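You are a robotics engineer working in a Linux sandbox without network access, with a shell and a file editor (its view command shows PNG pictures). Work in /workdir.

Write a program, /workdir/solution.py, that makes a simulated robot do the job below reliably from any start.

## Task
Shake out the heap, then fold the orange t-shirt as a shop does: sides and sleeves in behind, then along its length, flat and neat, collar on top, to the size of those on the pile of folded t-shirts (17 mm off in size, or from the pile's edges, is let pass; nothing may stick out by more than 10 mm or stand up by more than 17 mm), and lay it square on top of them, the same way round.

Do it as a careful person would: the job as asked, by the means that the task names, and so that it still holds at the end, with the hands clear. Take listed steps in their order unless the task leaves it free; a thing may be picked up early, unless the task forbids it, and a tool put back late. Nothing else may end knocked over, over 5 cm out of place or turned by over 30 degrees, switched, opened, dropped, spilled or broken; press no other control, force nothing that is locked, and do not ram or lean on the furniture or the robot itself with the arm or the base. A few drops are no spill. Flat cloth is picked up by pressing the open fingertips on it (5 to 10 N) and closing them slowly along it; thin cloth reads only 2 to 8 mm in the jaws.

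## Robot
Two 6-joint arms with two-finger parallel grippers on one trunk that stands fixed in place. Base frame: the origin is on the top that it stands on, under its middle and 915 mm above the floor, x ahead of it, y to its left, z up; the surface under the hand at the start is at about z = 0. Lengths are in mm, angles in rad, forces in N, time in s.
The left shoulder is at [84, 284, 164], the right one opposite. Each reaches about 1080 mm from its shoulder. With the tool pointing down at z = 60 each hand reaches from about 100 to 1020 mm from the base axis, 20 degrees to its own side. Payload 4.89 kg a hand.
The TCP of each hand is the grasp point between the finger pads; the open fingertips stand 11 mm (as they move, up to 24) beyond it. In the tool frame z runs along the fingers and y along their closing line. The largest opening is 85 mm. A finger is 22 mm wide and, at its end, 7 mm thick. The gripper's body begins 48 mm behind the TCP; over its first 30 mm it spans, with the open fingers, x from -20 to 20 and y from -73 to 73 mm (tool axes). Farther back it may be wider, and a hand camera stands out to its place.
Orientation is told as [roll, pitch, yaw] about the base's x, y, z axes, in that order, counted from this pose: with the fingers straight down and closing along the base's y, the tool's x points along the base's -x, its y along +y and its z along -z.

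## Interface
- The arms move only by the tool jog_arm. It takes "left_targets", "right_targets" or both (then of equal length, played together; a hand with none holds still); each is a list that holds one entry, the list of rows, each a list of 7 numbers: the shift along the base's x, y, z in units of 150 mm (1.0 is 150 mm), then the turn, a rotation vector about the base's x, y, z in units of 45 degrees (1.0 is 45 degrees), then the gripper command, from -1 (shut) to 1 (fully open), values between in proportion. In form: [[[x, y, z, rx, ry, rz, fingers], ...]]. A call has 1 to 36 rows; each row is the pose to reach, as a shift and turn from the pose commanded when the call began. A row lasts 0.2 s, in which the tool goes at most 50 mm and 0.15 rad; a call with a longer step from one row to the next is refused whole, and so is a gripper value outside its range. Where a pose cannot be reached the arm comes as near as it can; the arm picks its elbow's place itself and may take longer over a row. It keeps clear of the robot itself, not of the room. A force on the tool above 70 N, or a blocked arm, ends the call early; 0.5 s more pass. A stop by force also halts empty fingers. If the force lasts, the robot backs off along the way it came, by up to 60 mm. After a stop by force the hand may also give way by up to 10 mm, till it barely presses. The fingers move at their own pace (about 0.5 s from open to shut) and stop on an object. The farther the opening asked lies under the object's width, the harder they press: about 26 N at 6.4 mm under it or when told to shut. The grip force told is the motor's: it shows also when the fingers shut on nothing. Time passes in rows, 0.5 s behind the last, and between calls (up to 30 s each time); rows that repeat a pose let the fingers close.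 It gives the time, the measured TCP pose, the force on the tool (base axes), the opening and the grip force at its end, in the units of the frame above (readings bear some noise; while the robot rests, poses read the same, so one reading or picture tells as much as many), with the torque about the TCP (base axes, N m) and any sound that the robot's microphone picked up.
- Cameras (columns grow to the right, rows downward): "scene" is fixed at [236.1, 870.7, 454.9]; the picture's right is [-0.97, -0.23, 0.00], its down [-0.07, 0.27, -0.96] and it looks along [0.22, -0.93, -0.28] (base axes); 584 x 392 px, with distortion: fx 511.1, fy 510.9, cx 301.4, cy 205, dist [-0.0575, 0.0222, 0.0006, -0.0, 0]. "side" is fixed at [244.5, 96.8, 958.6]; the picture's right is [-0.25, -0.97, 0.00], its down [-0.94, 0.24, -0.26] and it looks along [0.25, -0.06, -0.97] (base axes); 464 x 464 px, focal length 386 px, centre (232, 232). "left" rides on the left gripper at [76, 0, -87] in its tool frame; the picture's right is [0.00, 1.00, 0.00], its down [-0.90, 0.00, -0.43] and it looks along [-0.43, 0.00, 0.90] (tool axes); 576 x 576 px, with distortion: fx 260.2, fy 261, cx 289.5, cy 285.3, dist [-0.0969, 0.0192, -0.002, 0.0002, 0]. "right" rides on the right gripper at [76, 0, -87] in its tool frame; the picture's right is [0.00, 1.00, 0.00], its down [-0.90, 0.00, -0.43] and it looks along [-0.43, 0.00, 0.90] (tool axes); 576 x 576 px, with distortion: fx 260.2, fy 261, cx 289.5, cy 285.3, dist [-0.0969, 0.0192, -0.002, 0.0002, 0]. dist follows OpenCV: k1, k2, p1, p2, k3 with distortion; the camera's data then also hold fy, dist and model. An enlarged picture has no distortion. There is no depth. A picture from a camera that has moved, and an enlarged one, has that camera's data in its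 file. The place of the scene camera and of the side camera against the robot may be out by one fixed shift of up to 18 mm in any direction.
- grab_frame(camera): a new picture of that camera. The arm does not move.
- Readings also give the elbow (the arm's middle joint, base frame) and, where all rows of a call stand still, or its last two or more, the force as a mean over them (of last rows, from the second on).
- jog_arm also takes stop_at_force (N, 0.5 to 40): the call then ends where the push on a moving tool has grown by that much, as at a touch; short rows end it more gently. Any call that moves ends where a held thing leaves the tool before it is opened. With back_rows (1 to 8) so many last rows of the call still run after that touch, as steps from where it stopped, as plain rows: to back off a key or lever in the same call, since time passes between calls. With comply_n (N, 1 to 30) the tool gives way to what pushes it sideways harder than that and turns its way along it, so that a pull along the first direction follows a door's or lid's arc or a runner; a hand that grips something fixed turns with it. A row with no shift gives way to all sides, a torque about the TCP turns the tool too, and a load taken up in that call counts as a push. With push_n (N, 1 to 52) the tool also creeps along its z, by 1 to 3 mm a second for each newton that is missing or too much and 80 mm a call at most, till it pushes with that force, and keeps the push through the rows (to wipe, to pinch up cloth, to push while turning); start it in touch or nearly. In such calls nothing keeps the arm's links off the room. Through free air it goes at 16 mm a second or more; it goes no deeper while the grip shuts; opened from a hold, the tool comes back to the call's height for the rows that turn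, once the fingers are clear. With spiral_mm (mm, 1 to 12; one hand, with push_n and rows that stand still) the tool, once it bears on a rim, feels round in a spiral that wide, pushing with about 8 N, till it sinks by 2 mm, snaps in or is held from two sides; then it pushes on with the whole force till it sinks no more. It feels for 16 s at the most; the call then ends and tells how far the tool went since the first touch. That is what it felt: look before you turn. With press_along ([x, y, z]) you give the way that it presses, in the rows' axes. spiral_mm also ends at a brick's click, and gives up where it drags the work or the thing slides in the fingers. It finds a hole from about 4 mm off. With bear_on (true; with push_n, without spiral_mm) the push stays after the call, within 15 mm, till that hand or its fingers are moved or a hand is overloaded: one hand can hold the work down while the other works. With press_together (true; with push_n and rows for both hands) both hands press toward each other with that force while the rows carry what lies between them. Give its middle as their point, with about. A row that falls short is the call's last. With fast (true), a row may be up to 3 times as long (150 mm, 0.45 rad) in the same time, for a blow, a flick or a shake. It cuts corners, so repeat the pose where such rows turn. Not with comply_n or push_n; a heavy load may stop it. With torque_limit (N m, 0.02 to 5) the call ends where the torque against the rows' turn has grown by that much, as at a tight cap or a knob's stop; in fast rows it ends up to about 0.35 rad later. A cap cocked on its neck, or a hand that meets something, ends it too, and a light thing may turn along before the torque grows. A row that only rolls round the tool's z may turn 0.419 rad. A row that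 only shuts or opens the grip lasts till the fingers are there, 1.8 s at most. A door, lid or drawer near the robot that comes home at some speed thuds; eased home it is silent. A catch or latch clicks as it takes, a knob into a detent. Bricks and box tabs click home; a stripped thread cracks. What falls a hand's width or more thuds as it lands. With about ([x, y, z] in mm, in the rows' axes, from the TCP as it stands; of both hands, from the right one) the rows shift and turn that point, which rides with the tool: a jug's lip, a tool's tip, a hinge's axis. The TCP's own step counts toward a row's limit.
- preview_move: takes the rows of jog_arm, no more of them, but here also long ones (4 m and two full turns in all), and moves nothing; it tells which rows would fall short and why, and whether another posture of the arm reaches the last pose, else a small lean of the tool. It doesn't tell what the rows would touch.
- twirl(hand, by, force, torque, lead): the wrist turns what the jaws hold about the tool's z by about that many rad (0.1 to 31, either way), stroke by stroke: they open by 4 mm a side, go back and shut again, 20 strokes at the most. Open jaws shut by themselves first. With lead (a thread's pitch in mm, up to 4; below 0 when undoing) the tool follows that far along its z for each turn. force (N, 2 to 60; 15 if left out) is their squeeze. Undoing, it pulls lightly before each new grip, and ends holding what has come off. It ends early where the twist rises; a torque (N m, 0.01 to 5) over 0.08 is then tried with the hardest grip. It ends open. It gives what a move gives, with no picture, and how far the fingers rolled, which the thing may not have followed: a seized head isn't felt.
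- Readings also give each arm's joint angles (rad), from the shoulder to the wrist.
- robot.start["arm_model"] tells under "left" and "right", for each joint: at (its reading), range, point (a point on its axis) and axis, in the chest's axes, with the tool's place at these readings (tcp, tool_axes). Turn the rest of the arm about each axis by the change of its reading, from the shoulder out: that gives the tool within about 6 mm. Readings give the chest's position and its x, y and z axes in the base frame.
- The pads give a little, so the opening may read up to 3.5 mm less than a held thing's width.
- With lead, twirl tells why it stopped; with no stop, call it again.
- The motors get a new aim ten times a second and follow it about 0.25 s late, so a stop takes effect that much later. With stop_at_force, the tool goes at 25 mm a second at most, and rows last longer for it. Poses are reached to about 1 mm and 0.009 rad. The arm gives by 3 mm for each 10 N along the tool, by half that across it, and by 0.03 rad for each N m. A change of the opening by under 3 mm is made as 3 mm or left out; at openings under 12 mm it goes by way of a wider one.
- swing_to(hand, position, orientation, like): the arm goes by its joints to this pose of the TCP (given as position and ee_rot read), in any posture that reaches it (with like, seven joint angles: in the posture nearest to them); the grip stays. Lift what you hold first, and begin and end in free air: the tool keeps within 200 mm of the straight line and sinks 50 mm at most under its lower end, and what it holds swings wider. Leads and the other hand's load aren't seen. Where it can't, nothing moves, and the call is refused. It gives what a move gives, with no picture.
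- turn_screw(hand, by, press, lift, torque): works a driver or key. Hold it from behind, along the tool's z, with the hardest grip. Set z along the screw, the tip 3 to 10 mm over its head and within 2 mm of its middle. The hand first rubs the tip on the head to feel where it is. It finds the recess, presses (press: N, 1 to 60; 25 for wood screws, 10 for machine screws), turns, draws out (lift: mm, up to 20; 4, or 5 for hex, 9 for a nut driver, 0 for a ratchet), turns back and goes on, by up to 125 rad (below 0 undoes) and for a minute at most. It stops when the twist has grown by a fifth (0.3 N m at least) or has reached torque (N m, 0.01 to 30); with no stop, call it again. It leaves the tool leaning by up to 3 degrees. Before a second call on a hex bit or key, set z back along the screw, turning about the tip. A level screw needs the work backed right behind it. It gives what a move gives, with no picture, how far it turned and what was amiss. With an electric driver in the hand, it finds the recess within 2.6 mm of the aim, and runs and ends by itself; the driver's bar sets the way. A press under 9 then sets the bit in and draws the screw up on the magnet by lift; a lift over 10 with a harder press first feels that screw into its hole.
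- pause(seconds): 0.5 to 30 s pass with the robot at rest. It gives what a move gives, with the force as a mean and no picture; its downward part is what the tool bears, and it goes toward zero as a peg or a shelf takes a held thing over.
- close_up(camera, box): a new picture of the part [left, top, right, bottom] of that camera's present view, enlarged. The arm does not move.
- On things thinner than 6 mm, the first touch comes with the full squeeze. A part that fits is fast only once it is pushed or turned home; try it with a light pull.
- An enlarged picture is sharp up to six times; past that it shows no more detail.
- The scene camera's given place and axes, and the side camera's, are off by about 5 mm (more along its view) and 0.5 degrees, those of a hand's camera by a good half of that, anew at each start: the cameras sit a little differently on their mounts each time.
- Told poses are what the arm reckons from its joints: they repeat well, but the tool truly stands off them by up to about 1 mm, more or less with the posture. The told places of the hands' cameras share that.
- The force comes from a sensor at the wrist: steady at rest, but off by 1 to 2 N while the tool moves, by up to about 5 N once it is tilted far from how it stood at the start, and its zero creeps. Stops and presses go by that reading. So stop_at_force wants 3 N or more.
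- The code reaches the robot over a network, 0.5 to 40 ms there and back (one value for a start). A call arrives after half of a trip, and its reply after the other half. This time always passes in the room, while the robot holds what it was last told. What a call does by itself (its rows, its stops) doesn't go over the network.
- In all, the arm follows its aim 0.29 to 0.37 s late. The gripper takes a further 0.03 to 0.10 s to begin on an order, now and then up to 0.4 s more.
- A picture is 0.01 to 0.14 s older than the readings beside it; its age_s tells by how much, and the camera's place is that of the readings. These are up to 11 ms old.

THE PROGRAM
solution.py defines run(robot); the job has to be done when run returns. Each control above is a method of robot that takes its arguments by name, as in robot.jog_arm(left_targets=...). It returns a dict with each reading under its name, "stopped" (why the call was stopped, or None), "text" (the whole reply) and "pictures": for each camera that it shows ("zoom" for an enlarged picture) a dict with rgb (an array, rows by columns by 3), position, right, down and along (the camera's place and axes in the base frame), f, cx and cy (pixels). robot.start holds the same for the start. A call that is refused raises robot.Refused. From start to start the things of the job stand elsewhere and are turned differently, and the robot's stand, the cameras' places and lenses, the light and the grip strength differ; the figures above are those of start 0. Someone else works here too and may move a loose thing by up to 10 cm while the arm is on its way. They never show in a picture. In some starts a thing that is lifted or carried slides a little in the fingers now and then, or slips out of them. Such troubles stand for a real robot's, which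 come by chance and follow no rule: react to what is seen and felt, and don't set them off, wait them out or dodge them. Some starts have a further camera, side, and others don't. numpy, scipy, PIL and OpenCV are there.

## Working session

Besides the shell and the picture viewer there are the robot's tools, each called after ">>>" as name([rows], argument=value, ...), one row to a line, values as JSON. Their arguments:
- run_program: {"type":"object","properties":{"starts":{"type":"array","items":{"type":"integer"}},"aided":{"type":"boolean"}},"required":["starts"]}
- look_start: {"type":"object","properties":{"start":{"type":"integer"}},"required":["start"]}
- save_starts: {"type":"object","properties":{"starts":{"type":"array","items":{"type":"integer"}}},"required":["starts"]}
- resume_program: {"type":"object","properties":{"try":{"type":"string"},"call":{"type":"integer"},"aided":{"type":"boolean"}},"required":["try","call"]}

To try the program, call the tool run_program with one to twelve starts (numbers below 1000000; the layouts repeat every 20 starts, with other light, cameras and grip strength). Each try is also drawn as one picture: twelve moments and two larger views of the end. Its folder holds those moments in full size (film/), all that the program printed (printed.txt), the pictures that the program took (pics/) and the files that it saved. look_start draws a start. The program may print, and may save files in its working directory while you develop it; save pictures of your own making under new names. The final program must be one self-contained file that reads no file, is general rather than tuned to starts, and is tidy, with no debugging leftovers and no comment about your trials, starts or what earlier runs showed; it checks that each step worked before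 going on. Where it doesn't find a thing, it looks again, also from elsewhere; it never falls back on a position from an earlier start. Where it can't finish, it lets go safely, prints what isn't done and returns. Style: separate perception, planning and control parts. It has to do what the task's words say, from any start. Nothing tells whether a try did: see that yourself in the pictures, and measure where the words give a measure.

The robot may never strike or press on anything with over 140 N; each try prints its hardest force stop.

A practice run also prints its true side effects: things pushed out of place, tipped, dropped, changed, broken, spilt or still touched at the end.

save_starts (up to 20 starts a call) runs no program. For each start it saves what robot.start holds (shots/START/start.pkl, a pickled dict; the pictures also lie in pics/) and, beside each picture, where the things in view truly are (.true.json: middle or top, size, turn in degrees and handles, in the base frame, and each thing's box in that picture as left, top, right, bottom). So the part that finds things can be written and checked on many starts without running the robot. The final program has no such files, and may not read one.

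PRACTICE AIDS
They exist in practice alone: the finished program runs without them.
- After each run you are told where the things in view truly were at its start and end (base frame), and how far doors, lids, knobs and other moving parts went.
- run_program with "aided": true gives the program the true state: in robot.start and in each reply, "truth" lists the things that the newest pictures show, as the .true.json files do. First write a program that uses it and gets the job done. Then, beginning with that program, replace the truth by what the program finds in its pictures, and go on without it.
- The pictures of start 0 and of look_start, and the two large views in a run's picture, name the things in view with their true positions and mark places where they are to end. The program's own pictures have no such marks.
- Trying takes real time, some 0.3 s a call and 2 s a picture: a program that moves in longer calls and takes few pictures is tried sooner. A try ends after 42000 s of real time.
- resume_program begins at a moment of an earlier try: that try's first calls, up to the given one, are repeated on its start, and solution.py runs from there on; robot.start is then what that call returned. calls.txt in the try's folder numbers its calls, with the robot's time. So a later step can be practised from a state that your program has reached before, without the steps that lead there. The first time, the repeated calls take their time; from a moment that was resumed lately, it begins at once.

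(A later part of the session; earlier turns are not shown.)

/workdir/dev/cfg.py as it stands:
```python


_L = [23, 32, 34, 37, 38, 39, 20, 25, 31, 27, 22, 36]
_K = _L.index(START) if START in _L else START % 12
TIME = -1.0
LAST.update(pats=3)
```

```bash
cd /workdir && wc -l src/*.py dev/hooks.py dev/cfg.py dev/mock.py && cat build.sh && cat src/a_base.py src/c_arms.py
```

```text
   46 src/a_base.py
  403 src/b_cam.py
  165 src/c_arms.py
  410 src/d_plan.py
  117 src/e_rig.py
  285 src/f_job.py
  158 dev/hooks.py
    6 dev/cfg.py
   61 dev/mock.py
 1651 total
#!/bin/sh
cd /workdir
if [ "$1" = final ]; then cat src/*.py > solution.py; else cat src/*.py dev/hooks.py dev/cfg.py $2 > solution.py; fi
python3 -c "compile(open('/workdir/solution.py').read(),'s','exec')" && wc -l solution.py
"""Shake out a heaped t-shirt, fold it as a shop does and lay it on the pile.

Lengths are in mm and angles in rad, in the robot's base frame.
"""
import contextlib
import copy
import itertools
import re

import cv2
import numpy as np
from scipy import ndimage as ndi
from scipy.optimize import least_squares
from scipy.spatial import cKDTree
from scipy.spatial.transform import Rotation

HANDS = ("left", "right")
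SIDE = {"left": 1, "right": -1}
OTHER = {"left": "right", "right": "left"}


class Setback(Exception):
    """A step did not work out."""


def unit(v):
    return np.asarray(v, float) / (np.linalg.norm(v) + 1e-12)


def normal(v):
    return np.array([-v[1], v[0]])


def heading(v):
    return np.arctan2(v[1], v[0])


def wrap(angle):
    return (angle + np.pi) % (2 * np.pi) - np.pi


def turn(angle):
    c, s = np.cos(angle), np.sin(angle)
    return np.array([[c, -s], [s, c]])


# ---------------------------------------------------------------- planning
# A hand's state is [x, y, z, yaw, lean x, lean y, opening]: the fingers point down, turned by
# yaw about the vertical, then swung towards the horizontal direction lean by its length.

TOOL_DOWN = np.diag([-1.0, 1.0, -1.0])
OPEN = 85.0


def state(xy, z, yaw=0.0, opening=OPEN, lean=(0.0, 0.0)):
    return np.array([xy[0], xy[1], z, yaw, lean[0], lean[1], opening], float)


def changed(s, by=(0, 0, 0), **new):
    """A copy of a hand's state, shifted and with some of its parts replaced."""
    s = s.copy()
    s[:len(by)] += by
    for name, value in new.items():
        s[{"xy": slice(0, 2), "z": 2, "yaw": 3, "lean": slice(4, 6), "opening": 6}[name]] = value
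    return s


def attitude(s):
    return Rotation.from_rotvec([s[5], -s[4], 0.0]) * Rotation.from_rotvec([0.0, 0.0, s[3]])


def tip_reach(opening):
    """How far the fingertips stand beyond the tool's point."""
    return float(np.interp(opening, [0, 15, 30, 45, 60, 85], [24.2, 24.2, 23.8, 21.8, 19.0, 10.9]))


def fingertips(point, yaw, lean=(0.0, 0.0), opening=0.0):
    """The state that puts the middle between the fingertips at a point."""
    s = state(point[:2], point[2], yaw, opening, lean)
    return changed(s, attitude(s).apply([0, 0, tip_reach(opening)]))


def gaps(a, a_radii, b, b_radii):
    """The least gap between two sets of capsules, each given by its two ends and its radius."""
    u, v = (a[:, 1] - a[:, 0])[:, None], (b[:, 1] - b[:, 0])[None]
    w = a[:, None, 0] - b[None, :, 0]
    uu, uv, vv = (u * u).sum(-1) + 1e-6, (u * v).sum(-1), (v * v).sum(-1) + 1e-6
    uw, vw = (u * w).sum(-1), (v * w).sum(-1)
    s = np.clip((uv * vw - vv * uw) / (uu * vv - uv * uv + 1e-6), 0, 1)
    t = np.clip((uv * s + vw) / vv, 0, 1)
    s = np.clip((uv * t - uw) / uu, 0, 1)
    return (np.linalg.norm(w + s[..., None] * u - t[..., None] * v, axis=-1) - a_radii[:, None] - b_radii).min(initial=np.inf)


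class Arm:
    """One arm, elbow up, as a chain of capsules."""

    RADII = np.array([62, 60, 50, 58, 42, 42, 42, 42, 26, 22, 16.0])
    POST, POST_RADIUS = np.array([[[0, 0, 0], [0, 0, 900.0]]]), np.array([45.0])
    FAR, LOW = 686.0, 90.0  # the hand does not go both that far ahead and that low: other things stand there

    def __init__(self, start, hand):
        model = start["arm_model"][hand]
        points = np.array(model["point"]) + start["chest position"]
        across = np.array(model["axis"][1])
        self.side, self.base = SIDE[hand], points[0]
        self.upper, self.fore = (np.linalg.norm(np.cross(points[j] - points[i], across)) for i, j in ((1, 3), (3, 4)))
        self.offsets = (points[[1, 4, 5]] - self.base) @ across
        self.things = np.zeros((0, 3))
        self.link = abs((points[6] - points[5]) @ model["axis"][5])
        self.tool = (np.array(model["tcp"]) + start["chest position"] - points[5]) @ model["tool_axes"][2]

    def shape(self, s):
        """The capsules for a hand's state, and the room left to the arm's own limits."""
        p = s[:3]
        x, y, z = (attitude(s).as_matrix() @ TOOL_DOWN).T
        wrist = p - self.tool * z
        radius = np.linalg.norm((wrist - self.base)[:2])
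        azimuth = heading(wrist - self.base) - np.arcsin(np.clip(self.offsets[2] / radius, -1, 1))
        out = np.array([np.cos(azimuth), np.sin(azimuth), 0.0])
        across = np.array([-out[1], out[0], 0.0])
        ahead = unit(np.cross(z, across))
        knee = wrist - self.link * ahead
        r, h = (knee - self.base) @ out, knee[2] - self.base[2]
        span = np.hypot(r, h)
        bend = np.arccos(np.clip((span ** 2 - self.upper ** 2 - self.fore ** 2) / (2 * self.upper * self.fore), -1, 1))
        slope = np.arctan2(r, h) - np.arctan2(self.fore * np.sin(bend), self.upper + self.fore * np.cos(bend))
        elbow = self.base + self.upper * (np.sin(slope) * out + [0, 0, np.cos(slope)])
        root = knee + across * (self.offsets[1] - self.offsets[2])
        offset, knuckle = self.offsets[0] * across, (38 + 0.12 * s[6]) * y
        parts = np.array([
            (self.base * [1, 1, 0], self.base), (self.base, self.base + offset), (self.base + offset, elbow + offset),
            (elbow + offset, elbow), (elbow, root), (root + 15 * self.side * across, knee),
            (knee - 15 * ahead, wrist), (wrist - 15 * z, p - 85 * z),
            (p - 55 * z + knuckle, p - 55 * z - knuckle), (p - 95 * z + 30 * x, p - 95 * z + 76 * x),
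            (p + s[6] / 2 * y, p - s[6] / 2 * y)])
        roll = np.arctan2(-x @ np.cross(ahead, z), -x @ ahead)
        roll = s[3] - azimuth + wrap(roll - s[3] + azimuth)
        room = min(self.upper + self.fore - span + 5, span - 145, radius - abs(self.offsets[2]),
                   200 * (3.05 - abs(roll)), 200 * (slope + 1.6), 100 * (0.95 - abs(z @ across)),
                   gaps(parts[5:], self.RADII[5:], parts[:3], self.RADII[:3]),
                   gaps(parts[2:], self.RADII[2:], self.POST, self.POST_RADIUS) + 10,
                   (parts[4:10, :, 2].min(1) - self.RADII[4:10]).min() + 10,
                   (np.maximum(self.FAR - parts[7:, :, 0], parts[7:, :, 2] - self.LOW) - self.RADII[7:, None]).min(),
                   gaps(parts[6:], self.RADII[6:], np.stack([self.things] * 2, 1), 0.0) + 8)
        return parts, room


def route(start, legs, step):
    """Both hands' rows through the legs. A leg gives states by hand, and may set its "step" or "rows"."""
    rows = {hand: [start[hand]] for hand in HANDS}
    for leg in legs:
        moves = {hand: leg.get(hand, rows[hand][-1]) - rows[hand][-1] for hand in HANDS}
        pace, twist = leg.get("step", step), 0.42 if step > 50 else 0.14
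        need = max(max(np.linalg.norm(m[:3]) / pace, (abs(m[3]) + np.linalg.norm(m[4:6])) / twist) for m in moves.values())
        count = max(int(np.ceil(need - 1e-6)), leg.get("rows", 1))
        for hand in HANDS:
            first = rows[hand][-1]
            rows[hand] += [changed(first + moves[hand] * k / count, opening=(first + moves[hand])[6]) for k in range(1, count + 1)]
    return {hand: np.array(rows[hand][1:]) for hand in HANDS}


def apart(a, b):
    """The gap between two arms' capsules; the robot wants more of it round the shoulders and upper arms."""
    radii = Arm.RADII + np.r_[0, 18, 14, np.zeros(8)]
    return gaps(a, radii, b, radii)


class Body:
    """Both arms, for telling how much room a path leaves them."""

    SAFE, AMPLE = 12.0, 24.0

    def __init__(self, start):
        self.arms = {hand: Arm(start, hand) for hand in HANDS}
        self.things = {}

    def avoid(self, where, points):
        self.things[where] = points
        for arm in self.arms.values():
            arm.things = np.vstack(list(self.things.values()))

    def strain(self, room):
        return max(self.AMPLE + 4 - room, 0) ** 2 / 100

    def rooms(self, path, lag=1):
        """The room in each row, also if one arm runs so many rows behind the other."""
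        shapes = {hand: [self.arms[hand].shape(s) for s in path[hand]] for hand in HANDS}
        rooms, count = [room for hand in HANDS for _, room in shapes[hand]], len(path["left"])
        for i in range(count):
            for j in range(max(i - lag, 0), min(i + lag + 1, count)):
                rooms.append(apart(shapes["left"][i][0], shapes["right"][j][0]) + (-5 if i == j else 10))
        return np.array(rooms)

    def room(self, plan):
        legs = plan.legs()
        return self.rooms(route(legs[0], legs, 90.0), 0).min()

    def safe(self, groups):
        """The safe plans, group by group: those with ample room in their order, then the others by their room."""
        for plans in groups:
            tight = []
            for plan in plans:
                room = self.room(plan)
                if room > self.AMPLE:
                    yield plan
                elif room > self.SAFE:
                    tight.append((room, plan))
            yield from (plan for _, plan in sorted(tight, key=lambda entry: -entry[0]))
```

```bash
cd /workdir && cat src/b_cam.py
```

```text
# ---------------------------------------------------------------- perception

def project(picture, points):
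    """The pixels of points in a picture; far outside it for points that it cannot show."""
    d = np.asarray(points, float) - picture["position"]
    depth = d @ np.asarray(picture["along"], float)
    x, y = (d @ np.asarray(picture[axis], float) / np.maximum(depth, 1.0) for axis in ("right", "down"))
    r2 = x * x + y * y
    hidden = (depth <= 1) | (r2 > 3.5)
    if picture.get("dist") is not None:
        k1, k2, p1, p2, k3 = picture["dist"]
        k = 1 + r2 * (k1 + r2 * (k2 + r2 * k3))
        x, y = x * k + 2 * p1 * x * y + p2 * (r2 + 2 * x * x), y * k + p1 * (r2 + 2 * y * y) + 2 * p2 * x * y
    pixels = np.stack([picture["f"] * x + picture["cx"], picture.get("fy", picture["f"]) * y + picture["cy"]], -1)
    return np.where(hidden[..., None], -1e4, pixels)


class Grid:
    """A part of the counter, divided into cells, as seen from straight above."""

    def __init__(self, x_range, y_range, cell=2.0):
        self.corner, self.cell = np.array([x_range[1], y_range[1]], float), cell
        self.shape = (round(np.ptp(x_range) / cell), round(np.ptp(y_range) / cell))
        self.points = self.corner - cell * np.moveaxis(np.indices(self.shape), 0, -1)

    def cells(self, points):
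        return (self.corner - points) / self.cell

    def colours(self, picture, z):
        """The picture laid on the level z."""
        pixels = project(picture, np.dstack([self.points, np.full(self.shape, z)])).astype(np.float32)
        return cv2.remap(np.ascontiguousarray(picture["rgb"]), pixels[..., 0], pixels[..., 1], cv2.INTER_LINEAR)

    def view(self, picture, z):
        """The tones on the level z against the counter's (green to red, blue to red, red), and which cells are seen."""
        rgb = self.colours(picture, z)
        seen = rgb.sum(-1) > 45
        tones = np.log(rgb + 3.0) @ np.array([[-1, -1, 1], [1, 0, 0], [0, 1, 0]])
        counter = tones[seen & (tones[..., 0] > -0.5) & (tones[..., 0] < -0.1)]
        return tones - (np.median(counter, 0) if len(counter) else 0), seen

    def depth(self, mask):
        """How far each cell lies inside a region; negative outside."""
        inner, outer = (cv2.distanceTransform(m.astype(np.uint8), cv2.DIST_L2, 5) for m in (mask, ~mask))
        return np.where(mask, inner - 0.5, 0.5 - outer).clip(-200, 200) * self.cell


def hue(tones):
    """How much greener than the counter a tone is, whatever its saturation."""
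    return tones[..., 0] - 0.4 * tones[..., 1]


def orange(tones, seen):
    return ndi.binary_opening(seen & (tones[..., 0] + 2 * hue(tones) < -0.4) & (tones[..., 0] < -0.1), np.ones((2, 2)))


def cool(tones, seen):
    return ndi.binary_opening(seen & (tones[..., 1] - tones[..., 0] > 0.18) & (tones[..., 1] > 0.4) & (tones[..., 2] < -0.3), np.ones((5, 5)))


def largest(mask):
    count, labels, stats, _ = cv2.connectedComponentsWithStats(mask.astype(np.uint8))
    return labels == 1 + np.argmax(stats[1:, cv2.CC_STAT_AREA]) if count > 1 else mask


def resample(ring, step):
    """Evenly spaced points round a closed outline, counter-clockwise, and their outward normals."""
    if cv2.contourArea(ring.astype(np.float32), True) < 0:
        ring = ring[::-1]
    ring = np.vstack([ring, ring[:1]])
    run = np.r_[0, np.cumsum(np.linalg.norm(np.diff(ring, axis=0), axis=1))]
    at = np.arange(0, run[-1] - step / 2, step)
    points = np.stack([np.interp(at, run, ring[:, k]) for k in (0, 1)], 1)
    along = np.roll(points, -2, 0) - np.roll(points, 2, 0)
    along /= np.linalg.norm(along, axis=1, keepdims=True) + 1e-9
    return points, np.stack([along[:, 1], -along[:, 0]], 1)


class Outline:
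    """The orange shirt's silhouette on a level, from one picture or several. Its print may bridge gaps of twice that much."""

    def __init__(self, pictures, grid, z=3.0, bridge=50.0):
        self.grid, total, weight, printed = grid, 0.0, 1e-6, False
        for picture in pictures:
            tones, seen = grid.view(picture, z)
            plain, blue = orange(tones, seen), tones[..., 1]
            nearby = ndi.binary_fill_holes(grid.depth(grid.depth(plain) > -bridge) > bridge)
            ink = ndi.binary_opening(seen & nearby & ~plain & ((blue > 0.35) | (blue < -0.4)), np.ones((3, 3)))
            cloth = ndi.binary_fill_holes(largest(plain | (nearby & (grid.depth(ink) > -12))))
            total = total + seen * grid.depth(cloth).clip(-15, 15)
            weight = weight + seen
            printed = printed | ((grid.depth(cloth) > 5) & (blue > 0.1))
        self.mask = ndi.binary_fill_holes(largest(total / weight > 0))
        self.points = grid.points[self.mask]
        self.area = len(self.points) * grid.cell ** 2
        if self.area < 12000:
            raise Setback("the shirt is not in view")
        self.middle = self.points.mean(0)
        self.print = grid.points[printed & self.mask]
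        self.shows_front = len(self.print) > 80
        self.depths = grid.depth(self.mask)
        ring = max(cv2.findContours(self.mask.astype(np.uint8), cv2.RETR_EXTERNAL, cv2.CHAIN_APPROX_NONE)[0], key=len)
        self.edge, self.normals = resample(ndi.gaussian_filter1d(grid.points[ring[:, 0, 1], ring[:, 0, 0]], 1.0, 0, mode="wrap"), 6.0)
        self.edge += self.normals * grid.cell / 2

    def depth(self, points):
        cells = np.moveaxis(self.grid.cells(np.asarray(points, float)), -1, 0)
        return ndi.map_coordinates(self.depths, cells.reshape(2, -1), order=1, mode="nearest").reshape(cells.shape[1:])

    def rim(self, inside, out, reach=200.0):
        """Where the outline is left on the way from a point inside it in the direction out."""
        steps = np.arange(0, reach)
        outside = np.nonzero(self.depth(inside + steps[:, None] * out) < 0)[0]
        return inside + out * (steps[outside[0]] if len(outside) else reach)

    def tip(self, point):
        """The outline's point next to a given one, and the way that the cloth points there."""
        end = self.edge[np.argmin(np.linalg.norm(self.edge - point, axis=1))]
        return end, unit(end - self.points[np.linalg.norm(self.points - end, axis=1) < 45].mean(0))

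    def tips(self):
        """Points of the outline well apart from each other, first those that stand out farthest and thinnest."""
        crowd, found = cKDTree(self.points).query_ball_point(self.edge, 35, return_length=True), []
        for point in self.edge[np.argsort(0.5 * crowd - np.linalg.norm(self.edge - self.middle, axis=1))]:
            if all(np.linalg.norm(point - other) > 70 for other in found):
                found.append(point)
        return found

    def filled(self):
        """The points within the outline's convex hull."""
        hull = cv2.convexHull(np.argwhere(self.mask)[:, ::-1].astype(np.int32))
        return self.grid.points[cv2.fillConvexPoly(np.zeros(self.mask.shape, np.uint8), hull, 1) > 0]


# The flat shirt's pattern: u runs across it, v along it from the collar's top.
HALF_PATTERN = np.array([(157, -436), (159, -300), (165, -182), (208, -189), (252, -107), (138, -42), (51, 0), (30, -11)], float)
PATTERN = np.vstack([HALF_PATTERN, HALF_PATTERN[::-1] * [-1, 1]])
HEM_CORNER, ARMPIT, CUFF, SLEEVE_TIP, SHOULDER = HALF_PATTERN[[0, 2, 3, 4, 5]]
LENGTH = -HEM_CORNER[1]
EDGE, EDGE_NORMALS = resample(PATTERN, 6.0)
FABRIC = np.array([(u, v) for u in np.arange(-258, 259, 4.0) for v in np.arange(-438, 3, 4.0)
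                   if cv2.pointPolygonTest(PATTERN.astype(np.float32), (u, v), False) >= 0])
BODY_EDGE = (abs(EDGE[:, 0]) < 130) | (EDGE[:, 1] < -205)
PRINT = np.array([0.0, -172.0])
CHEST = (abs(FABRIC - PRINT) < [80, 64]).all(1)


class Lay:
    """The pattern placed on the counter and folded along straight lines."""

    def __init__(self, angle, shift, folds=(), matched=0.0):
        self.angle, self.shift, self.folds, self.matched = angle, np.asarray(shift, float), folds, matched
        self.across, self.up = turn(angle).T

    def flat(self, fabric):
        return np.asarray(fabric, float) @ turn(self.angle).T + self.shift

    def own(self, points):
        return (points - self.shift) @ turn(self.angle)

    def place(self, fabric):
        points = self.flat(fabric)
        for out, level in self.folds:
            points = points - np.clip(2 * (points @ out - level) - 6, 0, None)[..., None] * out
        return points

    def layered(self, site, radius):
        """Whether a site of the pattern is folded away, or other parts are folded over or under it."""
        near = np.linalg.norm(self.place(FABRIC) - self.flat(site), axis=1) < radius
        strangers = np.count_nonzero(near & (np.linalg.norm(FABRIC - site, axis=1) > radius + 20))
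        return strangers > 14 or np.linalg.norm(self.place(site) - self.flat(site)) > 10


def likely_lays(outline):
    """Placings of the pattern that many of the outline's points vote for."""
    between = heading(outline.normals.T)[:, None] - heading(EDGE_NORMALS.T)
    pivot, angles = np.array([0, -LENGTH / 2]), np.radians(np.arange(0, 360, 3))
    votes = np.zeros((len(angles), 100, 100), np.float32)
    for k, angle in enumerate(angles):
        i, j = np.nonzero(np.cos(between - angle) > 0.97)
        bins = np.rint((outline.edge[i] - (EDGE[j] - pivot) @ turn(angle).T - outline.middle) / 6 + 50).astype(int)
        np.add.at(votes[k], tuple(bins[((bins >= 0) & (bins < 100)).all(1)].T), 1)
        votes[k] = cv2.GaussianBlur(votes[k], (0, 0), 1.0)
    peaks = np.argwhere((votes == ndi.maximum_filter(votes, (5, 9, 9), mode="wrap")) & (votes > 0.25 * votes.max()))
    peaks = peaks[np.argsort(-votes[tuple(peaks.T)])[:40]]
    return [Lay(angles[k], outline.middle + (np.array([i, j]) - 50) * 6 - turn(angles[k]) @ pivot) for k, i, j in peaks]


def snug(outline, lay):
    """The placing, moved so that the pattern's edge lies best on the outline."""
    tree = cKDTree(outline.edge)
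    for reach in (16, 12, 9, 7, 6):
        points = lay.flat(EDGE)
        distance, nearest = tree.query(points)
        near = (distance < reach) & (((EDGE_NORMALS @ turn(lay.angle).T) * outline.normals[nearest]).sum(1) > 0.8)
        if near.sum() < 8:
            break
        middle, out = points[near].mean(0), outline.normals[nearest[near]]
        arm = points[near] - middle
        slopes = np.c_[out, (arm[:, 0] * out[:, 1] - arm[:, 1] * out[:, 0]) / 100]
        misses = ((outline.edge[nearest[near]] - points[near]) * out).sum(1)
        step = np.linalg.solve(slopes.T @ slopes + 0.5 * np.eye(3), slopes.T @ misses)
        lay = Lay(lay.angle + step[2] / 100, turn(step[2] / 100) @ (lay.shift - middle) + middle + step[:2], (), 6.0 * near.sum())
    return lay


def straight_edges(outline):
    """The outline's straight stretches, which may be folds, as outward normals and levels."""
    lines, ring = [], outline.edge.astype(np.float32)
    for points, slack, least in ((ring, 9, 45), (cv2.convexHull(ring, clockwise=False)[:, 0], 6, 70)):
        corners = cv2.approxPolyDP(points, slack, True)[:, 0]
        for a, b in zip(corners, np.roll(corners, -1, 0)):
            length, out = np.linalg.norm(b - a), -normal(unit(b - a))
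            run = (ring - a) @ unit(b - a)
            near = ring[(run > 0) & (run < length) & (abs((ring - a) @ out) < 25) & (outline.normals @ out > 0.85)]
            if length > least and len(near) > 4:
                line = cv2.fitLine(near, cv2.DIST_HUBER, 0, 0.01, 0.01)[:, 0]
                out = normal(line[:2]) * np.sign(normal(line[:2]) @ out)
                if not any(out @ o > 0.999 and abs(o @ line[2:] - level) < 5 for o, level in lines):
                    lines.append((out, out @ line[2:]))
    return lines


def read_lay(outline):
    """The placing of the pattern, with up to three folds, that explains the outline best."""
    lines, coarse = straight_edges(outline), outline.mask[1::3, 1::3]

    def covered(points):
        cells = np.clip((outline.grid.cells(points - 1) / 3).astype(int), 0, np.array(coarse.shape) - 1)
        mask = np.zeros_like(coarse)
        mask[tuple(cells.T)] = True
        return mask

    def misfit(lay):
        points = lay.place(FABRIC)
        wrong = np.count_nonzero(covered(points) != coarse) + 3 * np.count_nonzero(printed & ~covered(points[CHEST]))
        return 36.0 * wrong + 1200 * len(lay.folds) - 8 * lay.matched

    def with_folds(lay):
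        for _ in range(3):
            edge = lay.place(EDGE)
            folded = [Lay(lay.angle, lay.shift, lay.folds + (line,), lay.matched) for line in lines
                      if (edge @ line[0]).max() > line[1] + 18]
            best = min([lay] + folded, key=misfit)
            if best is lay:
                break
            lay = best
        return lay

    printed = covered(outline.print)
    lays = sorted((snug(outline, lay) for lay in likely_lays(outline)), key=lambda lay: -lay.matched)
    return min(map(with_folds, lays[:20]), key=misfit)


class Block:
    """Something folded to a rectangle: its middle, the way its collar points, its size and top."""

    def __init__(self, middle, up, width, length, top=0.0):
        self.middle, self.up, self.left = middle, up, normal(up)
        self.width, self.length, self.top = width, length, top

    def at(self, along, aside=0.0):
        return self.middle + self.up * along + self.left * aside

    def own(self, points):
        """How far points lie from its middle towards the collar and to the left."""
        return np.moveaxis((points - self.middle) @ np.c_[self.up, self.left], -1, 0)


def box_round(points, up):
    """The rectangle round points whose length runs about along up, turned to fit their sides."""
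    def spans(direction):
        return np.percentile(points @ np.c_[direction, normal(direction)], [1.5, 98.5], axis=0)
    up = min((turn(a) @ up for a in np.radians(np.arange(-12, 12.1, 0.5))), key=lambda d: np.prod(np.diff(spans(d), axis=0)))
    ends = np.percentile(points @ up, [0.02, 99.98]) + [-1, 1]
    sides = spans(up)[:, 1]
    return Block(up * ends.mean() + normal(up) * sides.mean(), up, np.ptp(sides) / 0.97, np.ptp(ends))


COLLAR_POINTS, ROUNDING = 6.0, 7.5  # what a folded shirt's top face lacks of its whole size


def find_pile(pictures, grid):
    """The top shirt of the pile: the cool-coloured rectangle on which the pictures agree."""
    def region(z):
        masks = [cool(*grid.view(picture, z)) for picture in pictures]
        count, labels, stats, _ = cv2.connectedComponentsWithStats(np.all(masks, 0).astype(np.uint8))
        for k in np.argsort(-stats[1:, cv2.CC_STAT_AREA]) + 1:
            points = grid.points[labels == k].astype(np.float32)
            size = sorted(cv2.minAreaRect(points)[1])
            if 140 < size[0] and size[1] < 300 and len(points) * grid.cell ** 2 > 0.8 * np.prod(size):
                either = ndi.binary_propagation(labels == k, mask=np.any(masks, 0) & (grid.depth(labels == k) > -25))
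                return len(points) / either.sum(), z, points
        return 0.0, z, None

    agreement, level, points = max(map(region, np.arange(16.0, 80, 4)), key=lambda found: found[0])
    if agreement < 0.85:
        return None
    _, size, degrees = cv2.minAreaRect(points)
    block = box_round(points, turn(np.radians(degrees) + (size[1] > size[0]) * np.pi / 2)[:, 0])
    along, _ = block.own(points)
    if np.sum(along > block.length / 2 - 16) > np.sum(along < 16 - block.length / 2):
        block = Block(block.middle, -block.up, block.width, block.length)
    return Block(block.at(4), block.up, block.width + 2 * ROUNDING, block.length + COLLAR_POINTS + ROUNDING, level)


def things_round(pile, pictures, grid):
    """Points on whatever stands beyond the pile or hangs over its end: no picture shows the counter or the pile behind them."""
    along, aside = pile.own(grid.points)
    beyond = (along > pile.length / 2 - 70) & (along < pile.length / 2 + 150) & (abs(aside) < pile.width / 2 + 40)
    points = []
    for z in (110.0, 150.0):
        views = [grid.view(picture, z) for picture in pictures]
        foreign = [seen & ((abs(hue(tones)) > 0.17) | (tones[..., 2] < -1)) & (grid.depth(cool(tones, seen)) < -6) for tones, seen in views]
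        filled = ndi.binary_opening(np.all(foreign, 0), np.ones((5, 5)))
        points += [(*point, z) for point in grid.points[beyond & filled & ~ndi.binary_erosion(filled, border_value=1)][::2]]
    return np.reshape(points, (-1, 3))


def things_on(grid, pictures, outline):
    """Points on low things that stand on the counter: sharp edges, other than the shirt's, on which two pictures agree above it."""
    sharpness = 0.0
    for z in (30, 38, 46, 54):
        a, b = (np.dstack([ndi.gaussian_filter(np.log(grid.colours(picture, z) + 3.0), (1.3, 1.3, 0), order) for order in ((1, 0, 0), (0, 1, 0))])
                for picture in pictures)
        sharpness = np.maximum(sharpness, np.minimum(np.linalg.norm(a, axis=-1), np.linalg.norm(b, axis=-1)) * ((a * b).sum(-1) > 0))
    labels, _ = ndi.label((sharpness > 2.3 * np.median(sharpness)) & (outline.depth(grid.points) < -35), np.ones((3, 3)))
    edges = (np.bincount(labels.ravel()) > 50)[labels] & (labels > 0)
    points = grid.points[::3, ::3][edges[::3, ::3]]
    return np.c_[points, np.full(len(points), 35.0)]


def side_reach(outline, block, side):
    """How far one side of a folded shirt lies from its middle, row by row up to the shoulder."""
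    along, aside = block.own(outline.points)
    return np.array([(side * aside[abs(along - row) < 6]).max(initial=0) for row in np.arange(15 - block.length / 2, block.length / 2 - 40, 12)])


def ragged(outline, block):
    """How far anything sticks out at the sides of a folded shirt."""
    return max(reach.max() - np.median(reach) for reach in (side_reach(outline, block, side) for side in (1, -1)))


def shoulder_drop(outline, block):
    """How far the corners lie behind the collar; a hem that shows beyond the shoulders fills them."""
    along, aside = block.own(outline.points)
    return along.max() - np.mean([along[side * aside > np.median(side_reach(outline, block, side)) - 12].max() for side in (1, -1)])


def hem_line(outline, strip):
    """A point on the hem of a shirt whose sides are folded in."""
    ends = [outline.rim(strip.at(-120, aside), -strip.up) for aside in np.linspace(-70, 70, 8)]
    return strip.at(np.median(strip.own(np.array(ends))[0]))


def overhangs(outline, pile):
    """How far a shirt reaches beyond each of the pile's four edges."""
    along, aside = pile.own(outline.edge)
    return np.array([along.max(), -along.min(), aside.max(), -aside.min()]) - np.repeat([pile.length, pile.width], 2) / 2


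class Relief:
    """How far the top of a folded shirt stands over its middle height: the levels on which close pictures of its weave agree."""

    def __init__(self, pictures, block, base):
        self.grid = Grid(*(block.middle[:, None] + [-140, 140]), 1.0)
        levels = base + np.arange(3, 58, 1.5)
        scores = np.array([self.agreement(pictures, z) for z in levels])
        heights = ndi.median_filter(levels[scores.argmax(0)], 5)
        along, aside = block.own(self.grid.points)
        inside = (abs(along) < block.length / 2 - 8) & (abs(aside) < block.width / 2 - 6)
        labels, _ = ndi.label(ndi.binary_opening(inside & (scores.max(0) > 0.3) & (ndi.morphological_gradient(heights, 3) < 3.1), np.ones((3, 3))))
        known = (labels > 0) & (np.bincount(labels.ravel()) > 500)[labels]
        self.share = known.sum() / inside.sum()
        self.rise = np.where(known, heights - np.median(heights[known]), 0) if known.any() else 0.0 * heights

    def agreement(self, pictures, z):
        def blurred(image, sigma):
            return cv2.GaussianBlur(image, (0, 0), sigma)

        textures = []
        for picture in pictures:
            light = np.log(self.grid.colours(picture, z).sum(-1, dtype=np.float32) + 10)
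            detail = blurred(light, 0.8) - blurred(light, 3.0)
            textures.append(detail / np.sqrt(blurred(detail ** 2, 3.0) + 1e-5))
        return blurred(np.min([blurred(a * b, 2.0) for a, b in itertools.combinations(textures, 2)], 0), 2.5)

    def bumps(self, least):
        """The spots that rise more than that, highest first."""
        rise = self.rise.copy()
        while rise.max() > least:
            spot = self.grid.points[rise == rise.max()][0]
            near = np.linalg.norm(self.grid.points - spot, axis=-1) < 45
            yield self.grid.points[near & (rise > rise.max() - 2)].mean(0)
            rise[near] = 0


def cloth_near(picture, grid, spot, out):
    """Whether the picture shows cloth on the counter round a spot, or a little behind it."""
    along, aside = Block(spot, out, 0, 0).own(grid.points)
    return np.count_nonzero(orange(*grid.view(picture, 3.0)) & (along > -60) & (along < 35) & (abs(aside) < 35)) > 60
```

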